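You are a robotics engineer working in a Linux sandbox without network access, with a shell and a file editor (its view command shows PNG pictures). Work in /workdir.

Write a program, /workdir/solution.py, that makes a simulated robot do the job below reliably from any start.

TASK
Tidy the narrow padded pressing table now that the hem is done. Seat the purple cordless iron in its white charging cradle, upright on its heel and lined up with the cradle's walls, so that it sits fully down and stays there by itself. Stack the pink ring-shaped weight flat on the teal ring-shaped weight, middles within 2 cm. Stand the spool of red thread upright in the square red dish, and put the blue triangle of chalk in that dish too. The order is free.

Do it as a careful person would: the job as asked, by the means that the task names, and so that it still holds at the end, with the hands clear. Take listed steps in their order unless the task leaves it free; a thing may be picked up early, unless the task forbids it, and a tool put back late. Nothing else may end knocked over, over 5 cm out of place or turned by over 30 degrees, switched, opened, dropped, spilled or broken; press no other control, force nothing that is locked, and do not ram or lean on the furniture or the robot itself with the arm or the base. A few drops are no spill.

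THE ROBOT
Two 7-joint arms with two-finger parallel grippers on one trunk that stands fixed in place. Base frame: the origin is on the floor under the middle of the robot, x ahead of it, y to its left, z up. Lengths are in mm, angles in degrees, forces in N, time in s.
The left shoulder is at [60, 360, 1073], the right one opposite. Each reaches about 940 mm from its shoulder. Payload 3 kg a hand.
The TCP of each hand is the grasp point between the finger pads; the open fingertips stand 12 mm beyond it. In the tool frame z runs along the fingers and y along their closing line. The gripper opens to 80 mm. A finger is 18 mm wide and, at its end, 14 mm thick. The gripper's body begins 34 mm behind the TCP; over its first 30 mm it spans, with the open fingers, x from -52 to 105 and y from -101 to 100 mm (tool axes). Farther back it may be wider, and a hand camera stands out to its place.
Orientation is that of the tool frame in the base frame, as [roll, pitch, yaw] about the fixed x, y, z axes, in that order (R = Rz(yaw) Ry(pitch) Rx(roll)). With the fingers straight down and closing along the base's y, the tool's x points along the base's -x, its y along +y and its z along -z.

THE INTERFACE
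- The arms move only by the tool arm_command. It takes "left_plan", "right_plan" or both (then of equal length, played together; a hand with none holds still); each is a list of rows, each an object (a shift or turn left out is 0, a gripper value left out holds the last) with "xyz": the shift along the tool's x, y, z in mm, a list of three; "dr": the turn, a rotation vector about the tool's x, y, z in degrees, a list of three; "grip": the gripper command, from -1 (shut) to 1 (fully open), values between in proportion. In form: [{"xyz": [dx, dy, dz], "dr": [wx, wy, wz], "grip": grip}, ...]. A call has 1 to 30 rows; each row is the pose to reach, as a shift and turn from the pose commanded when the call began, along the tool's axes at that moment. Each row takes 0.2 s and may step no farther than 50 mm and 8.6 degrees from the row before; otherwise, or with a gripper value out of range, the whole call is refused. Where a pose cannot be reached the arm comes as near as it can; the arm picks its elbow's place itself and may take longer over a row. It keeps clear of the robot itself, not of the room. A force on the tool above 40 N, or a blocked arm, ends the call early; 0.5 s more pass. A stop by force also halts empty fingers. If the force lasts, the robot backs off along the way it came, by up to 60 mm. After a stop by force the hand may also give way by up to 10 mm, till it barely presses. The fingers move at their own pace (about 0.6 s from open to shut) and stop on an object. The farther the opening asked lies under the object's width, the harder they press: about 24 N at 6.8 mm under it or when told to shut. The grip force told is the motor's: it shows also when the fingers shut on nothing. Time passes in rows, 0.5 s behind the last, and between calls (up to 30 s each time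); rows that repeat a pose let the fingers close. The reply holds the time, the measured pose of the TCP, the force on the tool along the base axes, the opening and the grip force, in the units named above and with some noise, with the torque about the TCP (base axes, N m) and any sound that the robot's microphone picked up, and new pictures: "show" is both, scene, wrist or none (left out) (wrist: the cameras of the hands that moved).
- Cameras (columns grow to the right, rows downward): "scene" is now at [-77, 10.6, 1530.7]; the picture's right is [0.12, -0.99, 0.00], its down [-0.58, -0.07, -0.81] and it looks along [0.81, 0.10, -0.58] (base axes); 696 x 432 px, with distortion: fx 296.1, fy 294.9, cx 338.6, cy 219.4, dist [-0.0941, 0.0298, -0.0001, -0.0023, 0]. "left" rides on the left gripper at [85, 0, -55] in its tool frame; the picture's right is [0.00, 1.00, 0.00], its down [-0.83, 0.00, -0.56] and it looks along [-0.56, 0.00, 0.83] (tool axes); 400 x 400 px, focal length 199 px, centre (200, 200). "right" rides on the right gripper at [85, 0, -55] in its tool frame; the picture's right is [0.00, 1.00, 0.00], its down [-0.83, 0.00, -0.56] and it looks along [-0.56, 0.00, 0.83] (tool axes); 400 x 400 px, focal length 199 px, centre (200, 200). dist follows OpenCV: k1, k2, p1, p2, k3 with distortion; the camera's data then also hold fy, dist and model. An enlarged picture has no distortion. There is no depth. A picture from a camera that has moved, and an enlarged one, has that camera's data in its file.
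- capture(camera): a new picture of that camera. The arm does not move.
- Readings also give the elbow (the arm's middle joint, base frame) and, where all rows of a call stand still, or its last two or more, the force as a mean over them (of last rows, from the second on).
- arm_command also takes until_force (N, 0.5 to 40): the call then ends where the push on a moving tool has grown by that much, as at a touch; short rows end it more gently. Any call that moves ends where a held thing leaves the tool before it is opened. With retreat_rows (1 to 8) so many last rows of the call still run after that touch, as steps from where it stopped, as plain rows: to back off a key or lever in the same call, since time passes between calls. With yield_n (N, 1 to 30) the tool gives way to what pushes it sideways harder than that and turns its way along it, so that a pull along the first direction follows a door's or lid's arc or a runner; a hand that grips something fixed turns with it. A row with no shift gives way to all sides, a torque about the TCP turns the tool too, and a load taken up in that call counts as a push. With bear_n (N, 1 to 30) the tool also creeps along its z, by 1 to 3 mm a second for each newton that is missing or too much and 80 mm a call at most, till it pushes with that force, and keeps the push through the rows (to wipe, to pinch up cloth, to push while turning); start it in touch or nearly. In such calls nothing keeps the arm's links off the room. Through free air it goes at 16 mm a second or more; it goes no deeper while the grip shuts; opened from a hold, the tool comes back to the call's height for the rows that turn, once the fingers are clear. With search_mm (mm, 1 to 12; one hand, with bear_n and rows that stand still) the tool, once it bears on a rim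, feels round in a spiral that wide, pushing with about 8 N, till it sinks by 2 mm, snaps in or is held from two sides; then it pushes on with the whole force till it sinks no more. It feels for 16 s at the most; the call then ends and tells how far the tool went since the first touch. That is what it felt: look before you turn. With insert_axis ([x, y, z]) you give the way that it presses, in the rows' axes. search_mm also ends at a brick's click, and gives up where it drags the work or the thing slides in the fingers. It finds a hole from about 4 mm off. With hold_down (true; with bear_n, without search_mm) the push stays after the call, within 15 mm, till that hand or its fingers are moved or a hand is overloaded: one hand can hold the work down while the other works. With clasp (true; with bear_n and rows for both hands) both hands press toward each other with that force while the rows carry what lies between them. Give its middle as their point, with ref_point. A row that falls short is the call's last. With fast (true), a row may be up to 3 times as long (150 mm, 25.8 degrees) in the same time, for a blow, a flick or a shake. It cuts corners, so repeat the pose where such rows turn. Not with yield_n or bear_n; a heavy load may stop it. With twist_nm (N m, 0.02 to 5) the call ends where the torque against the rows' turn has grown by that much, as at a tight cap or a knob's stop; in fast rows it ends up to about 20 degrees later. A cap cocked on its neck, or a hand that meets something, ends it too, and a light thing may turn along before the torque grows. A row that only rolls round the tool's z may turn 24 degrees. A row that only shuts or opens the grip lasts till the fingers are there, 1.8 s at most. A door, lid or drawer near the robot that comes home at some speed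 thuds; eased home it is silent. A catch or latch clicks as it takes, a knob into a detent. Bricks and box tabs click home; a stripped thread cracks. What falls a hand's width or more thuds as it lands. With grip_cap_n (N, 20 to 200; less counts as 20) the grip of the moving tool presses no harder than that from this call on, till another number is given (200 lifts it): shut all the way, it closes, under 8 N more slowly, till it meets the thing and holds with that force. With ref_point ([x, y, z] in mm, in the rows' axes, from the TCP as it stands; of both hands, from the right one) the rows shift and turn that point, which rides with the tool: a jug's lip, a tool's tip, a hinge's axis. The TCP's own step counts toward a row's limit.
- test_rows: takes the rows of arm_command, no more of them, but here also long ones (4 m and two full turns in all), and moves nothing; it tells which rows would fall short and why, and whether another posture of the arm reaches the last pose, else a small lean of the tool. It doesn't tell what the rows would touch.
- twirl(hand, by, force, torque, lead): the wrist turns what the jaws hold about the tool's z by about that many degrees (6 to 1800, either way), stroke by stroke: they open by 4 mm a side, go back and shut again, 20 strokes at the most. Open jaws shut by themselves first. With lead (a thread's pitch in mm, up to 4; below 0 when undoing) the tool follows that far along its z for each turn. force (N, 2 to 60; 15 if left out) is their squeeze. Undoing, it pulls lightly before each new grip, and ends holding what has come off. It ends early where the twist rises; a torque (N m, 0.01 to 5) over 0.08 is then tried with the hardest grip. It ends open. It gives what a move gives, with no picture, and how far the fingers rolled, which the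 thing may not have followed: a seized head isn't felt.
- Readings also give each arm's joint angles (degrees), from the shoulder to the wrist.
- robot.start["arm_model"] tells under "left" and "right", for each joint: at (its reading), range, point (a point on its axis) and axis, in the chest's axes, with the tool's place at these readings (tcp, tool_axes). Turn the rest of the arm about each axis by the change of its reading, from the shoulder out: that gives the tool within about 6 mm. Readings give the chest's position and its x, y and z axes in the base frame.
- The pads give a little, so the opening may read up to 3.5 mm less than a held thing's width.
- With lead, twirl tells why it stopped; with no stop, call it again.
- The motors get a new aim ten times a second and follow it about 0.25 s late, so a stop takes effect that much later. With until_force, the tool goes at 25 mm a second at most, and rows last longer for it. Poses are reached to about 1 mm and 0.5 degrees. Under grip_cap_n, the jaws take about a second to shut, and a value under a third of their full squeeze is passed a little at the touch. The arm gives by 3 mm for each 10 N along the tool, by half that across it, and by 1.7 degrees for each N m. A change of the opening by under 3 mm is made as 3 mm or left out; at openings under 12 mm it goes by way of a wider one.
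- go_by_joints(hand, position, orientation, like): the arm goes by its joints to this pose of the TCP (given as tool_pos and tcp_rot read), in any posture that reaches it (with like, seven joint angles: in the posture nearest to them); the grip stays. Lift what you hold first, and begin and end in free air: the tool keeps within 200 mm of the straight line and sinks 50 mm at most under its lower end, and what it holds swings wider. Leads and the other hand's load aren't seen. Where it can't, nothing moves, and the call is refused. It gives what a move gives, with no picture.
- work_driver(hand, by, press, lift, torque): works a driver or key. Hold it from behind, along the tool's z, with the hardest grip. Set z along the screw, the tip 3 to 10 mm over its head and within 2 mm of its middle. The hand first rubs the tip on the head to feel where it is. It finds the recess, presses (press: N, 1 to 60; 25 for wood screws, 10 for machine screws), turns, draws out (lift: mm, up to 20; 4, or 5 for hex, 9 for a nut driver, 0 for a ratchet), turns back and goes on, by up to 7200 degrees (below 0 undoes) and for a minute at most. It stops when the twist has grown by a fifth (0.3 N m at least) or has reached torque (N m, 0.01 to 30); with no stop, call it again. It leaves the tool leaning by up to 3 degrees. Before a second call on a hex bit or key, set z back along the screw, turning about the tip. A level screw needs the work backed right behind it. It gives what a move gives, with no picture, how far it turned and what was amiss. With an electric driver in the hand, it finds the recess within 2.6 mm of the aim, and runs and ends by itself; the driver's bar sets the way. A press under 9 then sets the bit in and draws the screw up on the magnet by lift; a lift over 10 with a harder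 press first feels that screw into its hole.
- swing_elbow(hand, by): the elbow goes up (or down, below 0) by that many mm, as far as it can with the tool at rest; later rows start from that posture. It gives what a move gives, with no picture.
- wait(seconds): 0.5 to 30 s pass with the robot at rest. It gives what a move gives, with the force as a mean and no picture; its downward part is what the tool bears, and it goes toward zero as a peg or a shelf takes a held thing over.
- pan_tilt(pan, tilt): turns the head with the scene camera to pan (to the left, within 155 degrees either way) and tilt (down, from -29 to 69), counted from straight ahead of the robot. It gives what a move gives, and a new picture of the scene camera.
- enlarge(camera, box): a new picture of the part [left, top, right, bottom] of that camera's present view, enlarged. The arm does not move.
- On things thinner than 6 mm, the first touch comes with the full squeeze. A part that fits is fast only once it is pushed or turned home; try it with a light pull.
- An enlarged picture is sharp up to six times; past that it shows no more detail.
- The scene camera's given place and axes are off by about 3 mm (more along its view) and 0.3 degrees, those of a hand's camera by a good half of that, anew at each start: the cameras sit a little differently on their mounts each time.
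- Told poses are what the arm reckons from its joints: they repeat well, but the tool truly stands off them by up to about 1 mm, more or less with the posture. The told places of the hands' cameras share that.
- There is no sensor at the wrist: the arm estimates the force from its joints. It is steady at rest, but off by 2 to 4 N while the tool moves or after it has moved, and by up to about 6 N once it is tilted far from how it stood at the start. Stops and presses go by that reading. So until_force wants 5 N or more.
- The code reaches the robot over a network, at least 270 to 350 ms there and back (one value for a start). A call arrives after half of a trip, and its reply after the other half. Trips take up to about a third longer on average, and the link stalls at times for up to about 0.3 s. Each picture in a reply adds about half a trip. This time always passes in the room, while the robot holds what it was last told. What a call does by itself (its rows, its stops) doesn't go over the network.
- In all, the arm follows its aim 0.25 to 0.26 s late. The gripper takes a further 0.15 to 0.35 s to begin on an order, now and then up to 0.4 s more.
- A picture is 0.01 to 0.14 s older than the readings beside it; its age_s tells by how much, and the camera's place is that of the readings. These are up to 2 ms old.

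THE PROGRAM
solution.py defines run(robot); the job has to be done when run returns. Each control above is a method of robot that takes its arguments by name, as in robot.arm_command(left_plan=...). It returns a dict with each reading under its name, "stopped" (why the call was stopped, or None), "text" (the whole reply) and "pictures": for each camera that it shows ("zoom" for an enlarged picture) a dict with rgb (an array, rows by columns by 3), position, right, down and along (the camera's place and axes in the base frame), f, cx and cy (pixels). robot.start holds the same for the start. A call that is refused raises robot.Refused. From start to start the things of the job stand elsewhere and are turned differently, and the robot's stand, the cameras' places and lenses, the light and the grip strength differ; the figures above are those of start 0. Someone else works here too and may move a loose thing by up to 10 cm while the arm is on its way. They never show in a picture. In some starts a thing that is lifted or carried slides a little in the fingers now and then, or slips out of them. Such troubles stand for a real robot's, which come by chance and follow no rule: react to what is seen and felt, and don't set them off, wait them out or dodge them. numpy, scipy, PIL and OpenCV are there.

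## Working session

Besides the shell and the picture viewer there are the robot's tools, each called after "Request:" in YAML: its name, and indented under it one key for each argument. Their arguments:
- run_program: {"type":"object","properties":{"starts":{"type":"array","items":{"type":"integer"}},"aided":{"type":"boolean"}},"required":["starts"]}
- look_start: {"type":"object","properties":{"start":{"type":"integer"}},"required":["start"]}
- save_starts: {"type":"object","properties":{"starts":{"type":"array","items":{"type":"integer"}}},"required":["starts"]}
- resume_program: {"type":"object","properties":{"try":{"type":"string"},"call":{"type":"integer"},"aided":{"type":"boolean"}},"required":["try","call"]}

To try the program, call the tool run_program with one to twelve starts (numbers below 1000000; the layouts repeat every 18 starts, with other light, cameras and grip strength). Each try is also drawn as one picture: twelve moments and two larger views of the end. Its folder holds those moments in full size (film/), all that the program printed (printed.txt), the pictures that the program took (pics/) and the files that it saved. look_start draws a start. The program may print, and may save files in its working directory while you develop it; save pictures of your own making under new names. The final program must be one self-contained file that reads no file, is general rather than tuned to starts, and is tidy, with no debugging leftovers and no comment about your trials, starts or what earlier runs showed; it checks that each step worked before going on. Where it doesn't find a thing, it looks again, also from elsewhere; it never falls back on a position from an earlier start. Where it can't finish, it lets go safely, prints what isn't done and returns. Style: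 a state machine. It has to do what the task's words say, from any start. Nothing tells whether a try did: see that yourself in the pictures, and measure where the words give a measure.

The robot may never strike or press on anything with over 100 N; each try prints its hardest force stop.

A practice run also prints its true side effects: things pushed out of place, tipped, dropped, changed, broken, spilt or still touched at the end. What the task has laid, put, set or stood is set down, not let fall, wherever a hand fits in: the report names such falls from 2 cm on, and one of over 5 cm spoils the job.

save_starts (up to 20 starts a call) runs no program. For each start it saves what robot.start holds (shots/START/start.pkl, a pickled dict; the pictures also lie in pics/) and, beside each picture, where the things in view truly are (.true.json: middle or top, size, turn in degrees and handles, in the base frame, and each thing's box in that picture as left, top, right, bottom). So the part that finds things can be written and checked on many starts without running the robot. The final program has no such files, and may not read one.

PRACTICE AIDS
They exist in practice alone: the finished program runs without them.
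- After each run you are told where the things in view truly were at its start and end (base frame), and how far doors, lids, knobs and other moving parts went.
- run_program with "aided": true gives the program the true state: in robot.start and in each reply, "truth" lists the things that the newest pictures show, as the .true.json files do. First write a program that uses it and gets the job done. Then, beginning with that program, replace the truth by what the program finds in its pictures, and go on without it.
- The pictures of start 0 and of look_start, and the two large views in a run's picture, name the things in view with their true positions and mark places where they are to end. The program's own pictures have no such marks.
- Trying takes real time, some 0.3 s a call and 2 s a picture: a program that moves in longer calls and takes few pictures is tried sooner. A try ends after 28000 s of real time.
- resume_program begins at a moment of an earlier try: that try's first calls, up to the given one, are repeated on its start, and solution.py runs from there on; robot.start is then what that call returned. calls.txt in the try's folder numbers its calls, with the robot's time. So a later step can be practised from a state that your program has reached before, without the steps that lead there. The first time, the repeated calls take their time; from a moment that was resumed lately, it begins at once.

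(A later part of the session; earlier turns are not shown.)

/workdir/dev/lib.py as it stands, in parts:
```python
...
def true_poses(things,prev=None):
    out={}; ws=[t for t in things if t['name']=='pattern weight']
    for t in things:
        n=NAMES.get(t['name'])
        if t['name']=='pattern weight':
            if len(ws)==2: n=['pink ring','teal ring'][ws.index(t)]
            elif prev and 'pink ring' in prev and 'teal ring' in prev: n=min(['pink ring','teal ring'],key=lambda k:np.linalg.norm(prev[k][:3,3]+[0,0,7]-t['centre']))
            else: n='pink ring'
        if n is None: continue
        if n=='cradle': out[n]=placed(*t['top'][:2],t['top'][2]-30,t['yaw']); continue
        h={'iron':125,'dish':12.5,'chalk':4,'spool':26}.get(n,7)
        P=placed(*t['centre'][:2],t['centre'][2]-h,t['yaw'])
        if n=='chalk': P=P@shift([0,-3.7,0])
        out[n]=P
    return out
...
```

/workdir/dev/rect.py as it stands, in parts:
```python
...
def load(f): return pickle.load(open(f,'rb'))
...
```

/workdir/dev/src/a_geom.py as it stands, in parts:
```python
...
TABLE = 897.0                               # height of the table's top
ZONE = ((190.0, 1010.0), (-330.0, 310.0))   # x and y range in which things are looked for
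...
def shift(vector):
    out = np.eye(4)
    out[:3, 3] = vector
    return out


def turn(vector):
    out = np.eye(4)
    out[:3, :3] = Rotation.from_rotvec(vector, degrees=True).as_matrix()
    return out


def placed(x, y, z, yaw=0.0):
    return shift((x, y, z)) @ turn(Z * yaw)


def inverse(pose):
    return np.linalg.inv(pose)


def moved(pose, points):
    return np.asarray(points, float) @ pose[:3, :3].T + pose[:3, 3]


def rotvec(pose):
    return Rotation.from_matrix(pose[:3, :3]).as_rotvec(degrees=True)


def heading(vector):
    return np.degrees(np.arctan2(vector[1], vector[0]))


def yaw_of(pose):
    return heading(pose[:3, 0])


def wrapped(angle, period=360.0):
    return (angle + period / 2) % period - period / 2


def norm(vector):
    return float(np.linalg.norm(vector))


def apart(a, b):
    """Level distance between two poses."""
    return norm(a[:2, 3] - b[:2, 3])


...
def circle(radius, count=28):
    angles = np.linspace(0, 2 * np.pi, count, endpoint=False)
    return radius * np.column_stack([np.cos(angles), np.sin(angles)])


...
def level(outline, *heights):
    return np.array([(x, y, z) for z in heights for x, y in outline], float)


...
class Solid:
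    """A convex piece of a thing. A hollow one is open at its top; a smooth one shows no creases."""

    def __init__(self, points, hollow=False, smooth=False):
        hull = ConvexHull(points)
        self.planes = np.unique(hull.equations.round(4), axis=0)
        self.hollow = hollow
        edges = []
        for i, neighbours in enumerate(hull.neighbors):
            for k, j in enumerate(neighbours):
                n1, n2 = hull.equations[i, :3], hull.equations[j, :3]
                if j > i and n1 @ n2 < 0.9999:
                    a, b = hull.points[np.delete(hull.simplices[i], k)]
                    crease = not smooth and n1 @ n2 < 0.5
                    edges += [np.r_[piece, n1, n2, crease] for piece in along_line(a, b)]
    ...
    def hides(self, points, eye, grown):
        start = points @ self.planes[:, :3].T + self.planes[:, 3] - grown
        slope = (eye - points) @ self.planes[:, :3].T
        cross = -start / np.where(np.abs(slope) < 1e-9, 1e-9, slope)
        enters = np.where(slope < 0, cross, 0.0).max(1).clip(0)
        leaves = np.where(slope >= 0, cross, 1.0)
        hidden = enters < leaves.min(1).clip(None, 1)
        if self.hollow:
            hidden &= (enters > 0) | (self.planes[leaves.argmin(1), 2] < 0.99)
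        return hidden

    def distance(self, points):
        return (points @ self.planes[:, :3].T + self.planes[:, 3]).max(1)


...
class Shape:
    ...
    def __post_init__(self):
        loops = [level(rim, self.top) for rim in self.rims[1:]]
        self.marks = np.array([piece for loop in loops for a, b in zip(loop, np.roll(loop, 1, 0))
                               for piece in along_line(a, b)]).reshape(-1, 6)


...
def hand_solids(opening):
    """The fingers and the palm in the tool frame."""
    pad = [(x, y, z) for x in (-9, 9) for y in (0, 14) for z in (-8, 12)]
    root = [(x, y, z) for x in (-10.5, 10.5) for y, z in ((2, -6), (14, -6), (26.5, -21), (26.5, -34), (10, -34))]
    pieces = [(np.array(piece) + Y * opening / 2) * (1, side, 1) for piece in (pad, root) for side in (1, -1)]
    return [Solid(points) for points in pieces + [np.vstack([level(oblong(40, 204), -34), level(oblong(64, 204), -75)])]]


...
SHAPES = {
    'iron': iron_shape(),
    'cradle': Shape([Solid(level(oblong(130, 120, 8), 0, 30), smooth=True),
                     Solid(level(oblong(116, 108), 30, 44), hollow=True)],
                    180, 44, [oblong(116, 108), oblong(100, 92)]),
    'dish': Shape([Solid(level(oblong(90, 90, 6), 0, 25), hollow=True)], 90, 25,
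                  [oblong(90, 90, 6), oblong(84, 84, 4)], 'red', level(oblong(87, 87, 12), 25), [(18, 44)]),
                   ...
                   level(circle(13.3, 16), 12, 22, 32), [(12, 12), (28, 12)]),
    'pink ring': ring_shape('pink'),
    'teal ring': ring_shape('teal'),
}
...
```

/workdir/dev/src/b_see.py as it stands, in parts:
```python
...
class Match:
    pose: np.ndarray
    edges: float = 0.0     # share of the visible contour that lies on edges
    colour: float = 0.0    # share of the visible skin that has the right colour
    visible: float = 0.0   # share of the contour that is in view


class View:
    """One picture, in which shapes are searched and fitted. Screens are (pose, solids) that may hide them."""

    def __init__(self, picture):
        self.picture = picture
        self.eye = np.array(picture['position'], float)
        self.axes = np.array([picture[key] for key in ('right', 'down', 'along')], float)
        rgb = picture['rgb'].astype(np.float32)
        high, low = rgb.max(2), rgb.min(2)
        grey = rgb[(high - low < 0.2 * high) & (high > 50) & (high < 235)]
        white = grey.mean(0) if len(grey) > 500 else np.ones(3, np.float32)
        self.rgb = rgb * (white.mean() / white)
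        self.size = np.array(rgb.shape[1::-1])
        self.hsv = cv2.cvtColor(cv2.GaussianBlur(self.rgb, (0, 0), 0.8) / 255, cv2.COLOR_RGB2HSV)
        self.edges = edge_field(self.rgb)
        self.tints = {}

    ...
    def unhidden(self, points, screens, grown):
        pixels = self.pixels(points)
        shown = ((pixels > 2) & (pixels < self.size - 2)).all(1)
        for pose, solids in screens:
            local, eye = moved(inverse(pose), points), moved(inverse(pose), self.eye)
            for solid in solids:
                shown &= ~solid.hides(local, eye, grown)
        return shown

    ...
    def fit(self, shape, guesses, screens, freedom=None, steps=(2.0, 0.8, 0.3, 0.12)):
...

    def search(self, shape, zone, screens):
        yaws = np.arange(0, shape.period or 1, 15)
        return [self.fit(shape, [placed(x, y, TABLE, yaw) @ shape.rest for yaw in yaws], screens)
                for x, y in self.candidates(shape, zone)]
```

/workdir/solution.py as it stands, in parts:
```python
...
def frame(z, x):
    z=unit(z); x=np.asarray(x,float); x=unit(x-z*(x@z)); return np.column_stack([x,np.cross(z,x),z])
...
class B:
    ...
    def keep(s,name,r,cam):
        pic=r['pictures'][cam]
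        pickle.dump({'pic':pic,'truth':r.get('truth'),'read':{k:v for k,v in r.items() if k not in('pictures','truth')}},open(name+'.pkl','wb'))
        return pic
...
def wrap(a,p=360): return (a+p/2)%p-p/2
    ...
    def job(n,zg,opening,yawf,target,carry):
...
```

View /tmp/o2.png

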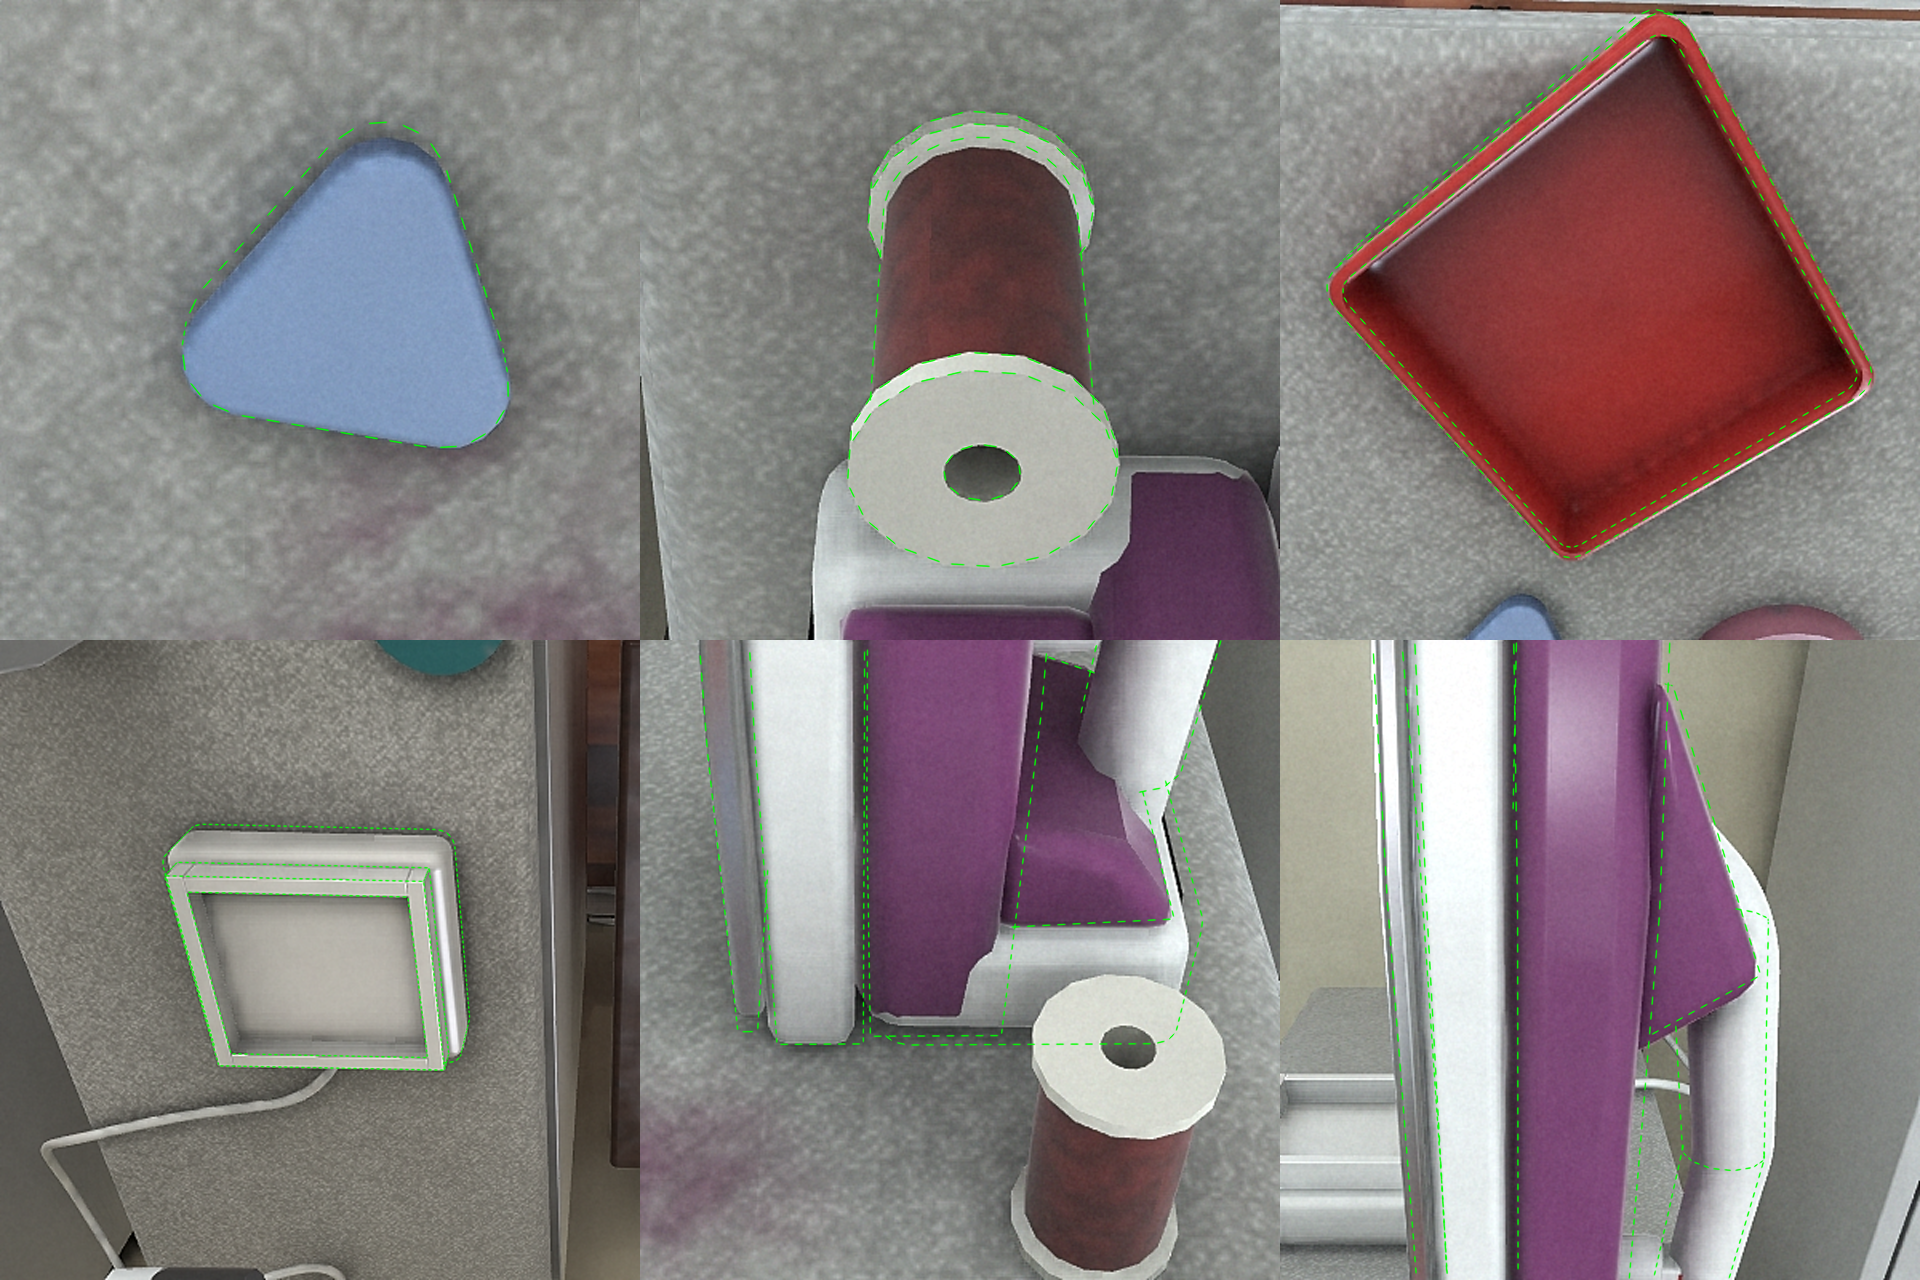

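```bash
cd /workdir/dev/src; python3 - <<'E'
s=open('a_geom.py').read()
s=s.replace('''    """A convex piece of a thing. A hollow one is open at its top; a smooth one shows no creases."""

    def __init__(self, points, hollow=False, smooth=False):
        hull = ConvexHull(points)
        self.planes = np.unique(hull.equations.round(4), axis=0)
        self.hollow = hollow''','''    """A convex piece of a thing. With a wall it is hollow and open at its top; a smooth one shows no creases."""

    def __init__(self, points, wall=0.0, smooth=False):
        hull = ConvexHull(points)
        self.planes = np.unique(hull.equations.round(4), axis=0)
        self.wall = wall''')
s=s.replace("if self.hollow:","if self.wall:")
s=s.replace('''        return (points @ self.planes[:, :3].T + self.planes[:, 3]).max(1)
''','''        gaps = points @ self.planes[:, :3].T + self.planes[:, 3]
        if not self.wall:
            return gaps.max(1)
        sides = gaps[:, np.abs(self.planes[:, 2]) < 0.1].max(1)
        return np.maximum(gaps.max(1), -sides - self.wall)
''')
s=s.replace("30, 44), hollow=True)","30, 44), wall=8)").replace("0, 25), hollow=True)","0, 25), wall=3)")
s=s.replace('''        self.marks = np.array(''','''        self.points = np.vstack([solid.edges[::3, :3] for solid in self.solids])
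        self.marks = np.array(''')
open('a_geom.py','w').write(s)
s=open('b_see.py').read()
s=s.replace('''    def __init__(self, picture):
        self.picture = picture
''','''    def __init__(self, picture, screens=()):
        self.picture = picture
        self.screens = list(screens)
''')
s=s.replace("for pose, solids in screens:","for pose, solids in self.screens + screens:")
s=s.replace('''    def search(self, shape, zone, screens):
        yaws = np.arange(0, shape.period or 1, 15)
''','''    def search(self, shape, zone, screens, yaws=None):
        if yaws is None:
            yaws = np.arange(0, shape.period or 1, 15)
''')
s=s.replace('''    visible: float = 0.0   # share of the contour that is in view
''','''    visible: float = 0.0   # share of the contour that is in view

    @property
    def score(self):
        return self.edges * min(1.0, self.colour / 0.3) * min(1.0, self.visible / 0.2)
''')
open('b_see.py','w').write(s)
E
cat > c_arm.py <<'E'
# ------------------------------------------------------------------ arms

DOWN = turn(Y * 180)   # fingers down, closing along the base's y, the camera on the robot's side
POSTURES = {'down': (6, -30, 3, 130, 0, 80, 8), 'level': (45, 0, 0, 140, -130, 56, -30)}   # of the right arm


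class Trouble(Exception):
    """A step cannot go on as planned."""


def pointing(yaw, pitch):
    """The tool pointing along a heading, dipped by pitch, with its camera on top."""
    return turn(Z * yaw) @ turn(Y * (90 + pitch)) @ turn(Z * 180)


def backed(tool, distance):
    return tool @ shift(-Z * distance)


def between(a, b, share):
    delta = inverse(a) @ b
    return a @ shift(delta[:3, 3] * share) @ turn(rotvec(delta) * share)


def enlarged(robot, camera, picture, zone, screens=()):
    """A sharper view of a zone of the table, cut from what the camera sees in this picture."""
    view = View(picture)
    corners = np.array([(x, y, TABLE + z) for x in zone[0] for y in zone[1] for z in (0, 60)])
    pixels = view.pixels(corners).clip(0, view.size)
    box = np.r_[pixels.min(0), pixels.max(0)].round().astype(int)
    if (box[2:] - box[:2]).min() < 16:
        return View(picture, screens)
    return View(robot.enlarge(camera=camera, box=box.tolist())['pictures']['zoom'], screens)


class Arm:
    def __init__(self, robot, side, readings):
        self.robot, self.side, self.readings = robot, side, readings
        self.sign = 1 if side == 'left' else -1
        self.shoulder = shift((60, 360 * self.sign, 1073))
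        self.home = shift((430, 360 * self.sign, 1250)) @ DOWN

    @property
    def tool(self):
        pose = shift(self.readings[self.side + '_tool_pos'])
        pose[:3, :3] = Rotation.from_euler('xyz', self.readings[self.side + '_tcp_rot'], degrees=True).as_matrix()
        return pose

    @property
    def width(self):
        return self.readings[self.side + '_gripper_width']

    @property
    def is_level(self):
        return self.tool[2, 0] > 0.7

    def play(self, rows, **options):
        self.readings.update(self.robot.arm_command(**{self.side + '_plan': rows}, **options))
        return self.readings['stopped']

    def rows(self, goal, shares):
        delta = inverse(self.tool) @ goal
        return [{'xyz': (delta[:3, 3] * share).tolist(), 'dr': (rotvec(delta) * share).tolist()} for share in shares]

    def check_arrival(self, goal):
        miss = inverse(self.tool) @ goal
        if self.readings['stopped'] or norm(miss[:3, 3]) > 5 or norm(rotvec(miss)) > 3:
            raise Trouble(f'the {self.side} hand fell short: {self.readings["stopped"] or "out of reach"}')

    def move(self, goal, step=45.0):
        """Goes straight to a pose through free air, starting and ending gently."""
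        delta = inverse(self.tool) @ goal
        count = int(np.ceil(np.pi / 2 * max(norm(delta[:3, 3]) / step, norm(rotvec(delta)) / 8, 0.5)))
        if count > 30:
            self.move(between(self.tool, goal, 0.5), step)
            return self.move(goal, step)
        self.play(self.rows(goal, (1 - np.cos(np.pi * np.arange(1, count + 1) / count)) / 2))
        return self.check_arrival(goal)

    def feel(self, goal, force=6.0):
        """Goes slowly towards a pose; tells whether something stopped the hand."""
        count = int(np.clip(np.ceil(norm(goal[:3, 3] - self.tool[:3, 3]) / 4), 1, 30))
        return bool(self.play(self.rows(goal, np.arange(1, count + 1) / count), until_force=force))

    def swing(self, goal, posture):
        """Changes between the fingers-down and the level posture."""
        joints = np.array(POSTURES[posture]) * np.where(np.arange(7) % 2, 1, -self.sign)
        angles = Rotation.from_matrix(goal[:3, :3]).as_euler('xyz', degrees=True)
        self.readings.update(self.robot.go_by_joints(
            hand=self.side, position=goal[:3, 3].tolist(), orientation=angles.tolist(), like=joints.tolist()))
        self.check_arrival(goal)

    def grip(self, opening):
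        self.play([{'grip': float(np.clip(opening / 40 - 1, -1, 1))}] * 3)

    def park(self):
        tool = self.tool
        if self.is_level:
            self.move(shift((min(0, 430 - tool[0, 3]), 0, 1200 - tool[2, 3])) @ tool)
            self.swing(self.home, 'down')
        elif norm(tool[:3, 3] - self.home[:3, 3]) > 10:
            if tool[2, 3] < TABLE + 100:
                self.move(shift(Z * (TABLE + 110 - tool[2, 3])) @ tool)
            self.move(self.home)

    def view(self, zone=None):
        picture = self.robot.capture(camera=self.side)['pictures'][self.side]
        screens = [(self.tool, hand_solids(self.width))]
        return enlarged(self.robot, self.side, picture, zone, screens) if zone else View(picture, screens)


E
cat > d_job.py <<'E'
# ------------------------------------------------------------------ planning

@dataclass
class Step:
    thing: str
    base: str          # what it is put in or on
    words: str
    seat: float        # height of its foot above the table once it is there
    opening: float     # of the fingers on the way in
    widths: tuple      # range of the opening that shows a good hold
    stops: tuple       # distances before the grasp at which the hand looks
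    leeway: float      # how far the thing may lie off the planned grasp
    attempts: int = 0


def steps():
    """The iron goes first, as it stands in the way; the chalk before the spool, as the palm needs the room."""
    return [Step('iron', 'cradle', 'seat the iron in its cradle', 30, 62, (50, 59), (110, 48, 22, 0), 2.0),
            Step('chalk', 'dish', 'put the chalk in the dish', 4, 54, (32, 43), (100, 40, 0), 4.0),
            Step('spool', 'dish', 'stand the spool in the dish', 4, 60, (23, 35), (100, 40, 0), 4.0),
            Step('pink ring', 'teal ring', 'stack the pink ring on the teal ring', 14, 80, (55, 68), (100, 40, 0), 4.0)]


def hand_points(opening):
    """Points all over the hand, its camera and the wrist, in the tool frame."""
    def block(xs, ys, zs):
        axes = [np.linspace(low, high, 2 + int((high - low) / 10)) for low, high in (xs, ys, zs)]
        return np.stack(np.meshgrid(*axes), -1).reshape(-1, 3)

    return np.vstack([solid.edges[:, :3] for solid in hand_solids(opening)[:4]] + [
        block((-20, 20), (-102, 102), (-35, -34)), block((-32, 32), (-102, 102), (-100, -48)),
        block((20, 105), (-22, 22), (-75, -36)), block((-52, -20), (-22, 22), (-75, -50)),
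        level(circle(58), *range(-260, -99, 20)), block((55, 92), (-30, 30), (-200, -110))])


def clearance(points, known, without):
    """Least distance between these points and the known things."""
    gaps = [solid.distance(moved(inverse(pose), points[points[:, 2] < pose[2, 3] + (SHAPES[name].top or 250) + 30]))
            for name, pose in known.items() if name not in without for solid in SHAPES[name].solids]
    return min([30.0] + [gap.min() for gap in gaps if len(gap)])


def grasps(name):
    """The tool's possible poses in the thing's own frame."""
    if name == 'iron':   # across the sole and the body, one finger in the handle's loop
        return [shift((-22, -16 * side, 128)) @ pointing(90 * side, 8) for side in (1, -1)]
    if name == 'chalk':   # from a flat side to the corner opposite
        return [turn(Z * corner) @ placed(0, 3.7, 14, flip) @ DOWN for corner in (0, 120, 240) for flip in (0, 180)]
    return [placed(0, 0, 42 if name == 'spool' else 15, yaw) @ DOWN for yaw in range(0, 360, 10)]


def goals(step, known):
    """The poses in which the thing may be set down."""
    base = known[step.base] @ shift(Z * step.seat)
    if step.thing == 'iron':   # the sole stands out on one side, so the play lies on the other
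        return [base @ turn(Z * yaw) @ shift(X * 3) for yaw in (0, 180)]
    if step.thing == 'chalk':
        return [base @ turn(Z * yaw) @ shift((x, -3.7, 0)) @ turn(Z * corner)
                for yaw in (0, 90, 180, 270) for x in (-14, 14) for corner in (0, 120, 240)]
    if step.thing == 'spool':
        foot = level(circle(15.5, 16), 4)
        spots = [base @ shift((x, y, 0)) for x in range(-22, 23, 2) for y in range(-22, 23, 2)]
        base = max(spots, key=lambda spot: clearance(moved(spot, foot), known, ('spool', 'iron', 'cradle')))
    return [base @ turn(Z * yaw) for yaw in range(0, 360, 10)]


def is_done(step, known):
    if step.thing not in known or step.base not in known:
        return False
    local = inverse(known[step.thing]) @ known[step.base]
    if abs(local[2, 3] + step.seat) > 3 or local[2, 2] < 0.99:
        return False
    if step.thing == 'iron':
        return -7.5 < local[0, 3] < 0.3 and abs(local[1, 3]) < 9 and abs(wrapped(yaw_of(local), 180)) < 6
    if step.thing == 'pink ring':
        return norm(local[:2, 3]) < 12
    return np.abs(inverse(local)[:2, 3]).max() < 31


def around(pose, reach):
    return tuple((value - reach, value + reach) for value in pose[:2, 3])


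# ------------------------------------------------------------------ the job

SURE = 0.4       # least score of a match that is believed
ATTEMPTS = 5     # for each step


class Job:
    """A state machine: each state is a method that returns the next state."""

    def __init__(self, robot):
        self.robot = robot
        readings = dict(robot.start)
        self.arms = [Arm(robot, side, readings) for side in ('right', 'left')]
        self.steps = steps()
        self.known = {}            # name -> pose of the things that stand on the table
        self.step = self.arm = None
        self.grasp = None          # the tool's planned pose in the thing's frame
        self.held = None           # the held thing's pose in the tool frame
        self.origin = None         # where it was picked up
        self.goal = None           # where it is to be set down
        self.putting_back = False
        self.corrections = 0

    def run(self):
        state = self.survey
        while state:
            try:
                state = state()
            except (Trouble, self.robot.Refused) as trouble:
                print(f'{state.__name__}: {trouble}')
                state = self.finish if state == self.recover else self.recover

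    # -------------------------------------------------------------- keeping track of things

    def screens(self, name):
        screens = [(pose, SHAPES[other].solids) for other, pose in self.known.items() if other != name]
        if self.held is not None and name != self.step.thing:
            screens.append((self.arm.tool @ self.held, SHAPES[self.step.thing].solids))
        return screens

    def find(self, view, name, thorough=True):
        """The thing's pose in this view, or None."""
        shape, screens, last = SHAPES[name], self.screens(name), self.known.get(name)
        matches = [] if last is None else [view.fit(shape, [last], screens)]
        if thorough or not matches or matches[0].score < SURE + 0.1:
            matches += view.search(shape, ZONE, screens)
        best = max(matches, key=lambda match: match.score)
        return best.pose if best.score >= SURE else None

    def note(self, view, wanted):
        """Updates the wanted things, and the others where they have moved. Returns the names of those seen."""
        seen = set()
        for name in SHAPES:
            if self.held is not None and name == self.step.thing:
                continue
            pose = self.find(view, name, name in wanted)
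            if pose is None:
                continue
            seen.add(name)
            last = self.known.get(name)
            if last is not None and SHAPES[name].period:
                spin = yaw_of(inverse(last) @ pose)
                pose = pose @ turn(Z * (wrapped(spin, SHAPES[name].period) - spin))
            if last is None or name in wanted or apart(last, pose) > 8:
                self.known[name] = pose
        return seen

    def views(self, name):
        """Views in which a thing may show, from the handiest on."""
        (x0, x1), (y0, y1) = ZONE
        zones = [around(self.known[name], 130)] if name in self.known else []
        zones += [((x, x + 420), (y0 + 60, y1 - 60)) for x in (x1 - 420, x0)]
        picture = self.robot.capture(camera='scene')['pictures']['scene']
        for zone in zones:
            yield enlarged(self.robot, 'scene', picture, zone)
        for arm in self.arms[::-1]:
            for zone in zones:
                x, y = np.mean(zone, 1)
                arm.move(placed(np.clip(x - 40, 400, 600), y + 60 * arm.sign, 1235) @ DOWN)
                yield arm.view(zone)
            arm.park()

    def look(self, *wanted):
        return self.note(self.arm.view(), wanted)

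    def check_hold(self):
        low, high = self.step.widths
        if not low <= self.arm.width <= high:
            self.held = None
            raise Trouble(f'the {self.step.thing} is not in the fingers (opening {self.arm.width:.0f} mm)')

    def measure_hold(self, view):
        """Follows the held thing where it has slid or swung between the pads."""
        tool = self.arm.tool
        freedom = np.array([np.r_[tool[:3, 0], 0, 0, 0], np.r_[tool[:3, 2], 0, 0, 0], np.r_[0, 0, 0, tool[:3, 1]]])
        match = view.fit(SHAPES[self.step.thing], [tool @ self.held], [], freedom)
        if match.score >= SURE:
            self.held = inverse(tool) @ match.pose

    def correct(self, reason):
        self.corrections += 1
        if self.corrections > 10:
            raise Trouble(reason)

    # -------------------------------------------------------------- choosing poses

    def awkwardness(self, tool):
        """Grows as the wrist turns away from its easy middle."""
        if tool[2, 0] > 0.7:
            return abs(heading(tool[:3, 2])) / 10
        yaw = heading(-tool[:3, 0])
        outward = heading(tool[:3, 3] - self.arm.shoulder[:3, 3])
        return abs(yaw) / 25 + (100 if abs(yaw - outward) > 140 else 0)

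    def best(self, options, opening, without, bias=lambda option: 0.0):
        """Of (option, tool pose) pairs, the one that leaves the hand most room at the least twist."""
        points = hand_points(opening)
        rated = []
        for option, tool in options:
            cost = self.awkwardness(tool)
            if cost < 100:
                room = clearance(moved(tool, points), self.known, without)
                rated.append((min(room, 14) - cost + bias(tool), room, option))
        if not rated or max(room for _, room, _ in rated) < 1:
            raise Trouble('there is no room for the hand')
        return max(rated, key=lambda entry: entry[0] - 100 * (entry[1] < 1))[2]

    def plan_grasp(self):
        step, pose = self.step, self.known[self.step.thing]
        now = self.arm.tool
        self.grasp = self.best([(grasp, pose @ grasp) for grasp in grasps(step.thing)], step.opening, [step.thing],
                               lambda tool: -norm(rotvec(inverse(now) @ tool)) / 50)
        return pose @ self.grasp

    def plan_goal(self):
        step, now = self.step, self.arm.tool
        if self.putting_back:
            self.goal = self.origin
            return
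        options = [(goal, goal @ inverse(self.held)) for goal in goals(step, self.known)]
        options = [(goal, tool) for goal, tool in options if norm(rotvec(inverse(now) @ tool)) < 120]
        self.goal = self.best(options, self.arm.width + 7, [step.base] if step.thing == 'iron' else [],
                              lambda tool: -norm(rotvec(inverse(now) @ tool)) / 25)

    def hover_height(self, start, end):
        """The least rise above both ends at which the load passes over all that lies between them."""
        shape = SHAPES[self.step.thing]
        points = np.vstack([hand_points(self.arm.width)[::2], moved(self.held, shape.points)])
        for height in np.arange(max(start[2, 3], end[2, 3] + 20), end[2, 3] + 130, 5):
            a, b = (shift(Z * (height - pose[2, 3])) @ pose for pose in (start, end))
            path = np.vstack([moved(between(a, b, share), points) for share in np.linspace(0, 1, 14)])
            if clearance(path[path[:, 2] < TABLE + 75], self.known, []) > 10 and clearance(path, self.known, []) > 0:
                return height
        raise Trouble('the way is blocked')

    # -------------------------------------------------------------- states

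    def survey(self):
        """Looks the table over with the hands out of the way, and takes up the first step that is not done."""
        for arm in self.arms:
            arm.park()
        picture = self.robot.pan_tilt(pan=0, tilt=45)['pictures']['scene']
        seen = self.note(enlarged(self.robot, 'scene', picture, ZONE), ())
        for step in self.steps:
            if step.attempts >= ATTEMPTS:
                continue
            for name in (step.thing, step.base):
                if name not in seen:
                    for view in self.views(name):
                        seen |= self.note(view, ())
                        if name in seen:
                            break
                    else:
                        self.known.pop(name, None)
                    for arm in self.arms:
                        arm.park()
            if not is_done(step, self.known):
                step.attempts += 1
                if step.thing in seen and step.base in seen:
                    return self.begin(step)
                print(f'survey: cannot see the {step.thing if step.thing not in seen else step.base}')
        return self.finish

    def begin(self, step):
        self.step, self.corrections, self.putting_back = step, 0, False
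        if step.thing == 'iron':
            self.arm = self.arms[0]
            return self.sight_cradle
        places = [self.known[step.thing], self.known[step.base]]
        self.arm = min(self.arms, key=lambda arm: max(abs(apart(arm.shoulder, place) - 520) for place in places))
        return self.approach

    def sight_cradle(self):
        """Measures the cradle with the hand that will seat the iron, which then hides it."""
        start = backed(self.plan_grasp(), 150)
        beside = (inverse(start) @ self.known['cradle'])[1, 3]
        self.arm.swing(shift(Z * 120) @ start, 'level')
        self.arm.move(shift(Z * 50) @ start @ shift((0, beside, 30)))
        if 'cradle' not in self.note(self.arm.view(around(self.known['cradle'], 110)), ['cradle']):
            raise Trouble('the hand does not see the cradle')
        return self.approach

    def approach(self):
        """Brings the open hand before the thing and looks whether it is where it was."""
        step = self.step
        tool = self.plan_grasp()
        self.arm.move(backed(tool, step.stops[0]))
        if abs(self.arm.width - step.opening) > 2:
            self.arm.grip(step.opening)
        if step.thing not in self.look(step.thing):
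            raise Trouble(f'the hand does not see the {step.thing}')
        if apart(self.plan_grasp(), tool) > 15:
            self.correct(f'the {step.thing} does not keep its place')
            return self.approach
        return self.reach

    def reach(self):
        """Closes in stop by stop; backs out if the thing has moved or the hand meets something."""
        step, arm = self.step, self.arm
        arm.move(backed(self.known[step.thing] @ self.grasp, step.stops[0]))
        for distance in step.stops[1:]:
            tool = self.known[step.thing] @ self.grasp
            blocked = arm.feel(backed(tool, distance), 7)
            if not blocked and step.thing in self.look(step.thing):
                miss = inverse(tool) @ self.known[step.thing] @ self.grasp
                if abs(miss[1, 3]) < step.leeway and norm(miss[:3, 3]) < 5 and norm(rotvec(miss)) < 2.5 * step.leeway:
                    continue
            arm.move(backed(arm.tool, step.stops[0] - distance), 25)
            self.correct(f'the hand cannot get round the {step.thing}')
            return self.approach
        return self.grip

    def grip(self):
        step, arm = self.step, self.arm
        arm.grip(0)
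        self.check_hold()
        self.held = inverse(self.grasp)
        self.known.pop(step.thing)
        self.origin = arm.tool @ self.held
        self.measure_hold(arm.view())
        return self.carry

    def carry(self):
        """Carries the thing to above its goal, then looks at the goal and the hold again."""
        arm = self.arm
        self.plan_goal()
        start, end = arm.tool, self.goal @ inverse(self.held)
        height = self.hover_height(start, end)
        for pose in (start, end):
            above = shift(Z * (height - pose[2, 3])) @ pose
            if norm(above[:3, 3] - arm.tool[:3, 3]) > 0.5:
                try:
                    arm.move(above, 25)
                finally:
                    self.check_hold()
        view = arm.view()
        self.measure_hold(view)
        self.note(view, [self.step.base] if self.step.thing != 'iron' else [])
        self.plan_goal()
        if apart(self.goal @ inverse(self.held), end) > 5:
            self.correct(f'the {self.step.base} does not keep its place')
            return self.carry
        return self.lower

    def lower(self):
        """Sets the thing down by touch and makes sure that it has come to rest at the right height."""
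        arm = self.arm
        end = self.goal @ inverse(self.held)
        above = shift(Z * (arm.tool[2, 3] - end[2, 3])) @ end
        arm.move(above, 10)
        touched = arm.feel(shift(-Z * 8) @ end)
        self.check_hold()
        view = arm.view()
        self.measure_hold(view)
        if not self.putting_back:
            self.note(view, [self.step.base] if self.step.thing != 'iron' else [])
            self.plan_goal()
        miss = (arm.tool @ self.held - self.goal)[:3, 3]
        if touched and abs(miss[2]) < 5 and norm(miss[:2]) < 7:
            return self.release
        arm.move(above, 15)
        self.correct(f'the {self.step.thing} does not go down in its place')
        return self.carry

    def release(self):
        step, arm = self.step, self.arm
        self.known[step.thing], self.held = self.goal, None
        arm.grip(arm.width + 7 if step.thing == 'chalk' else step.opening)
        arm.move(backed(arm.tool, step.stops[0]), 20)
        return self.inspect

    def inspect(self):
        """Measures from close by how the thing has come to rest."""
        self.look(self.step.thing, self.step.base)
        return self.survey

    def recover(self):
        """Puts back what the hand holds, and clears the table."""
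        arm = self.arm
        if self.held is not None:
            if not self.putting_back:
                self.putting_back, self.corrections = True, 0
                return self.carry
            arm.feel(shift(Z * (TABLE - 5 - (arm.tool @ self.held)[2, 3])) @ arm.tool)
            self.held = None
        if arm and apart(arm.tool, arm.home) > 10:
            arm.grip(self.step.opening)
            arm.move(backed(arm.tool, 100), 20)
        for arm in self.arms:
            arm.park()
        return self.survey

    def finish(self):
        undone = [step.words for step in self.steps if not is_done(step, self.known)]
        print('Not done: ' + '; '.join(undone) if undone else 'All done.')


def run(robot):
    Job(robot).run()
E
cat > ../wrap.py <<'E'


# ================= dev wrapper
import hashlib, json, time as _time
_NAMES={'cordless iron':'iron','iron charging base':'cradle','red sorting dish':'dish','tailors chalk':'chalk','thread spool':'spool'}
class _Spy:
    def __init__(s,robot):
        s._r=robot; s.start=robot.start; s.Refused=robot.Refused; s.T={}; s.raw={}; s.log=[]; s.job=None; s.state=''; s.n=0; s.t=0; s.inview=set(); s.upd(robot.start)
    def upd(s,r):
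        s.t=r.get('time',s.t)
        if 'truth' in r and r.get('pictures'):
            ws=[t for t in r['truth'] if t['name']=='pattern weight']; s.inview=set()
            for t in r['truth']:
                n=_NAMES.get(t['name'])
                if t['name']=='pattern weight':
                    if len(ws)==2: n=['pink ring','teal ring'][ws.index(t)]
                    elif 'teal ring' in s.T and 'pink ring' in s.T:
                        n=min(['pink ring','teal ring'],key=lambda k:norm(s.T[k][:3,3]+[0,0,7]-t['centre']))
                        j=s.job
                        if j and j.step and j.step.thing=='pink ring' and norm(s.T['teal ring'][:3,3]+[0,0,7]-t['centre'])>3 and j.held is not None and t['centre'][2]>906: n='pink ring'
                    else: n='pink ring'
                if n is None: continue
                s.inview.add(n)
                if n=='cradle': P=placed(*t['top'][:2],t['top'][2]-30,t['yaw'])
                else:
                    P=placed(*t['centre'][:2],t['centre'][2]-{'iron':125,'dish':12,'chalk':4,'spool':26}.get(n,7),t['yaw'])
                    if n=='chalk': P=P@shift([0,-3.7,0])
                j=s.job; held=j is not None and j.held is not None and j.step.thing==n
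                if n in s.T and not held and not (j and j.step and j.step.thing==n and s.state in('release','inspect')) and (norm(P[:3,3]-s.T[n][:3,3])>3 or abs(t.get('tilt',0)-s.raw[n].get('tilt',0))>3):
                    print('  ## moved',n,s.raw[n].get('centre'),s.raw[n]['yaw'],'->',t.get('centre'),t['yaw'],'tilt',t.get('tilt'),'in',s.state)
                s.T[n]=P; s.raw[n]=t
                if held:
                    c=moved(inverse(j.arm.tool),t['centre'])
                    if s.state=='grip' or s.c0 is None: s.c0=c
                    if norm(c-s.c0)>2.5 or t['tilt']>2: print('  ## in hand',n,np.round(c-s.c0,1),'tilt',t['tilt'],'w',j.arm.width,'in',s.state)
        for cam,p in (r.get('pictures') or {}).items():
            j=s.job
            e={'md5':hashlib.md5(np.ascontiguousarray(p['rgb']).tobytes()).hexdigest(),'cam':cam,'state':s.state,'call':s.n,'t':s.t,
               'T':{k:v.tolist() for k,v in s.T.items()},'raw':dict(s.raw),'inview':list(s.inview)}
            if j and j.step:
                e.update(thing=j.step.thing,side=j.arm.side,tool=j.arm.tool.tolist(),width=j.arm.width,held=None if j.held is None else j.held.tolist(),known={k:v.tolist() for k,v in j.known.items()})
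            s.log.append(e)
    c0=None
    def __getattr__(s,k):
        f=getattr(s._r,k)
        def g(**kw):
            s.n+=1; r=f(**kw); s.upd(r)
            if r.get('stopped') and s.state not in('lower',): print('  stop',s.n,s.state,r['stopped'])
            if 'sound' in r.get('text','').lower() or 'heard' in r.get('text','').lower(): print('  snd',s.n,s.state,[l for l in r['text'].split('\n') if 'sound' in l.lower() or 'heard' in l.lower()])
            return r
        return g
def _err(n,P,T):
    d=inverse(T)@P; per=SHAPES[n].period
    if not per: return np.r_[P[:3,3]-T[:3,3],0]
    return np.r_[d[:3,3],wrapped(yaw_of(d),per)]
def run(robot):
    spy=_Spy(robot); job=Job(spy); spy.job=job; trail=[]
    def traced(name):
        f=getattr(job,name)
        def g():
            spy.state=name; trail.append(name[:4]+str(spy.n))
            if name=='survey': print('[%d %.0fs]'%(spy.n,spy.t),' '.join(trail)); trail.clear()
            return f()
        g.__name__=name; setattr(job,name,g)
    for name in STATES: traced(name)
    find=job.find
    def spyfind(view,name,*a,**k):
        if USE_TRUTH:
            if name not in spy.inview: return None
            P=spy.T[name].copy(); P[2,3]=TABLE+min((0,4,14,30),key=lambda h:abs(P[2,3]-TABLE-h))
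            return P
        P=find(view,name,*a,**k)
        if P is not None and name in spy.T:
            e=_err(name,P,spy.T[name])
            if norm(e[:3])>9 or abs(e[3])>12: print('  !! wrong',name,np.round(e,1),spy.state,spy.n)
        return P
    job.find=spyfind
    if USE_TRUTH: job.measure_hold=lambda view:None
    try: job.run()
    finally:
        json.dump(spy.log,open('log.json','w'))
        print('calls',spy.n,'time',spy.t,'cpu %.0f'%_time.process_time())
E
cat > ../build.sh <<'E'
#!/bin/bash
# build.sh truth|spy|final
cd /workdir
cat dev/src/[a-z]_*.py > dev/main.py
cp dev/main.py solution.py
if [ "$1" != final ]; then
cat dev/wrap.py >> solution.py
[ "$1" = truth ] && echo "USE_TRUTH=True" >> solution.py || echo "USE_TRUTH=False" >> solution.py
echo "STATES='survey sight_cradle approach reach grip carry lower release inspect recover finish'.split()" >> solution.py
fi
python3 -c "import ast;ast.parse(open('/workdir/solution.py').read())" && wc -l solution.py
E
chmod +x ../build.sh; ../build.sh truth
cd /workdir; cat > /tmp/t3.py <<'E'
exec(open('/workdir/dev/lib.py').read())
for f in ('c_arm','d_job'): exec(open(f'/workdir/dev/src/{f}.py').read())
class R: pass
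for s in range(18):
    T={}
    for f in sorted(glob.glob(f'shots/{s}/pics/*.true.json')):
        th=json.load(open(f))['things']; t=true_poses(th)
        if sum(x['name']=='pattern weight' for x in th)<2: t.pop('pink ring',None)
        T.update(t)
    r=R(); r.start=pickle.load(open(f'shots/{s}/start.pkl','rb')); j=Job(r); j.known=T; out=[]; t0=time.time()
    for st in j.steps:
        j.begin(st); a=j.arm
        def setp(P): a.readings[a.side+'_tool_pos']=P[:3,3]; a.readings[a.side+'_tcp_rot']=Rotation.from_matrix(P[:3,:3]).as_euler('xyz',degrees=True)
        setp(a.home)
        g=j.plan_grasp(); c1=clearance(moved(g,hand_points(st.opening)),T,[st.thing]); setp(g); a.readings[a.side+'_gripper_width']=np.mean(st.widths)
        j.held=inverse(j.grasp); T.pop(st.thing); j.plan_goal(); e=j.goal@j.grasp; c2=clearance(moved(e,hand_points(a.width+7)),T,[]); h=j.hover_height(g,e)
        out.append('%s %s y%4.0f c%2.0f y%4.0f c%2.0f h%2.0f'%(st.thing[:2],a.side[0],heading(-g[:3,0]),c1,heading(-e[:3,0]),c2,h-g[2,3])); T[st.thing]=j.goal; j.held=None
        assert is_done(st,T)
    print(s,' | '.join(out),'%.1fs'%(time.time()-t0))
E
python3 /tmp/t3.py
```

```text
994 solution.py
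0 ir r y 179 c30 y 179 c30 h55 | ch r y -41 c11 y -55 c 3 h38 | sp r y  -4 c30 y  -5 c 9 h38 | pi l y  -1 c23 y   3 c 3 h34 0.8sTraceback (most recent call last):
  File "/tmp/t3.py", line 7, in <module>
    th=json.load(open(f))['things']; t=true_poses(th)
                                       ~~~~~~~~~~^^^^
  File "<string>", line 17, in true_poses
KeyError: 'top'
```

```bash
cd /workdir; grep -o '{"name": "iron charging base"[^}]*}' shots/1/pics/*.true.json shots/2/pics/*.true.json; sed -i "s/        if n=='cradle': out\[n\]=placed(\*t\['top'\]\[:2\],t\['top'\]\[2\]-30,t\['yaw'\]); continue/        if n=='cradle': out[n]=placed(*t.get('top',t.get('centre'))[:2],897,t['yaw']); continue/" dev/lib.py; sed -i "s/P=placed(\*t\['top'\]\[:2\],t\['top'\]\[2\]-30,t\['yaw'\])/P=placed(*t.get('top',t.get('centre'))[:2],897,t['yaw'])/" dev/wrap.py; python3 /tmp/t3.py
```

```text
shots/1/pics/000_left.true.json:{"name": "iron charging base", "top": [785.0, 94.0, 927.0], "size": [96.0, 88.0], "yaw": -86.0}
shots/1/pics/000_left.true.json:{"name": "iron charging base", "centre": [785.0, 94.0, 919.0], "size": [130.0, 120.0, 44.0], "yaw": -86.0, "tilt": 0, "foot_top_z": [897.0, 941.0], "box": [84, 182, 153, 232]}
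shots/1/pics/000_right.true.json:{"name": "iron charging base", "top": [785.0, 94.0, 927.0], "size": [96.0, 88.0], "yaw": -86.0}
shots/1/pics/000_right.true.json:{"name": "iron charging base", "centre": [785.0, 94.0, 919.0], "size": [130.0, 120.0, 44.0], "yaw": -86.0, "tilt": 0, "foot_top_z": [897.0, 941.0], "box": [290, 223, 354, 270]}
shots/1/pics/000_scene.true.json:{"name": "iron charging base", "top": [785.0, 94.0, 927.0], "size": [96.0, 88.0], "yaw": -86.0}
shots/1/pics/000_scene.true.json:{"name": "iron charging base", "centre": [785.0, 94.0, 919.0], "size": [130.0, 120.0, 44.0], "yaw": -86.0, "tilt": 0, "foot_top_z": [897.0, 941.0], "box": [377, 136, 424, 174]}
shots/2/pics/000_left.true.json:{"name": "iron charging base", "top": [775.0, -73.0, 927.0], "size": [96.0, 88.0], "yaw": -95.0}
shots/2/pics/000_left.true.json:{"name": "iron charging base", "centre": [775.0, -73.0, 919.0], "size": [130.0, 120.0, 44.0], "yaw": -95.0, "tilt": 0, "foot_top_z": [897.0, 941.0], "box": [82, 217, 146, 266]}
shots/2/pics/000_right.true.json:{"name": "iron charging base", "top": [775.0, -73.0, 927.0], "size": [96.0, 88.0], "yaw": -95.0}
shots/2/pics/000_right.true.json:{"name": "iron charging base", "centre": [775.0, -73.0, 919.0], "size": [130.0, 120.0, 44.0], "yaw": -95.0, "tilt": 0, "foot_top_z": [897.0, 941.0], "box": [275, 203, 347, 251]}
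shots/2/pics/000_scene.true.json:{"name": "iron charging base", "top": [775.0, -73.0, 927.0], "size": [96.0, 88.0], "yaw": -95.0}
shots/2/pics/000_scene.true.json:{"name": "iron charging base", "centre": [775.0, -73.0, 919.0], "size": [130.0, 120.0, 44.0], "yaw": -95.0, "tilt": 0, "foot_top_z": [897.0, 941.0], "box": [356, 125, 397, 158]}
0 ir r y 179 c30 y 179 c30 h55 | ch r y -41 c11 y -55 c 3 h38 | sp r y  -4 c30 y  -5 c 9 h38 | pi l y  -1 c23 y   3 c 3 h34 0.8s
1 ir r y-176 c30 y-176 c30 h55 | ch r y  -4 c24 y  16 c 3 h38 | sp r y  -3 c29 y  -4 c 9 h38 | pi r y   1 c27 y   3 c 3 h34 0.7s
2 ir r y 175 c30 y 175 c30 h55 | ch l y -44 c10 y -15 c 3 h64 | sp l y  -0 c16 y  -5 c 9 h38 | pi r y   4 c30 y   1 c 3 h34 0.8s
3 ir r y-179 c30 y-179 c30 h55 | ch r y -17 c21 y  11 c 3 h38 | sp l y  -4 c30 y   1 c 9 h38 | pi l y  -5 c30 y   2 c 3 h34 0.7s
4 ir r y 178 c30 y 178 c30 h55 | ch r y -56 c20 y  -2 c 3 h38 | sp r y  -0 c30 y  -2 c 9 h38 | pi l y   2 c26 y   6 c 3 h34 0.7s
5 ir r y-177 c30 y-177 c30 h55 | ch r y -26 c24 y  -3 c 3 h38 | sp r y  -5 c30 y  -3 c 9 h38 | pi l y  20 c14 y   6 c 3 h34 0.7s
6 ir r y-177 c30 y-177 c30 h55 | ch r y -24 c24 y -22 c 3 h38 | sp r y   4 c30 y  -2 c 9 h38 | pi l y  -3 c30 y  -4 c 3 h34 0.7s
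7 ir r y-177 c30 y-177 c30 h55 | ch r y -58 c29 y -62 c 3 h38 | sp l y   0 c30 y  -2 c 9 h38 | pi l y  25 c26 y   7 c 3 h34 0.7s
8 ir r y-177 c30 y-177 c30 h55 | ch r y  21 c17 y   3 c 3 h38 | sp r y  -4 c30 y  -7 c 9 h38 | pi l y  10 c24 y   2 c 3 h34 0.7s
9 ir r y-176 c30 y-176 c30 h55 | ch r y -23 c24 y   4 c 3 h38 | sp l y -11 c16 y  -6 c 9 h38 | pi l y -22 c22 y -21 c 3 h34 0.8s
10 ir r y-175 c30 y-175 c30 h55 | ch r y  23 c22 y   5 c 3 h38 | sp r y  -3 c16 y  -5 c 9 h38 | pi l y   5 c23 y   6 c 3 h34 0.7s
11 ir r y-173 c30 y-173 c30 h55 | ch r y -79 c30 y -83 c 3 h38 | sp r y  -0 c30 y  -3 c 9 h38 | pi l y  36 c16 y   5 c 3 h34 0.7s
12 ir r y 176 c30 y 176 c30 h55 | ch r y -36 c 8 y  -4 c 3 h38 | sp r y   3 c28 y   6 c 9 h38 | pi l y   1 c26 y  -1 c 3 h34 0.7s
13 ir r y 176 c30 y 176 c30 h55 | ch l y -86 c12 y  -4 c 3 h38 | sp r y   2 c30 y  -4 c 9 h38 | pi l y   3 c26 y  -0 c 3 h34 0.7s
14 ir r y 177 c30 y 177 c30 h55 | ch r y -33 c12 y  25 c 3 h38 | sp l y   3 c24 y   5 c 9 h38 | pi l y  -4 c30 y  -6 c 3 h34 0.7s
15 ir r y 179 c30 y 179 c30 h55 | ch l y -28 c24 y -91 c 3 h38 | sp r y  -2 c13 y  -1 c 9 h38 | pi l y  -1 c26 y  -4 c 3 h34 0.8s
16 ir r y-176 c30 y-176 c30 h55 | ch r y -74 c16 y   4 c 3 h38 | sp r y   4 c30 y   4 c 9 h38 | pi l y  -4 c27 y  -1 c 3 h34 0.8s
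17 ir r y-177 c30 y-177 c30 h55 | ch r y  -9 c20 y   3 c 3 h38 | sp r y   1 c30 y   3 c 9 h38 | pi l y   2 c30 y   2 c 3 h34 0.8s
```

```bash
cd /workdir; dev/build.sh truth
```

```text
994 solution.py
```

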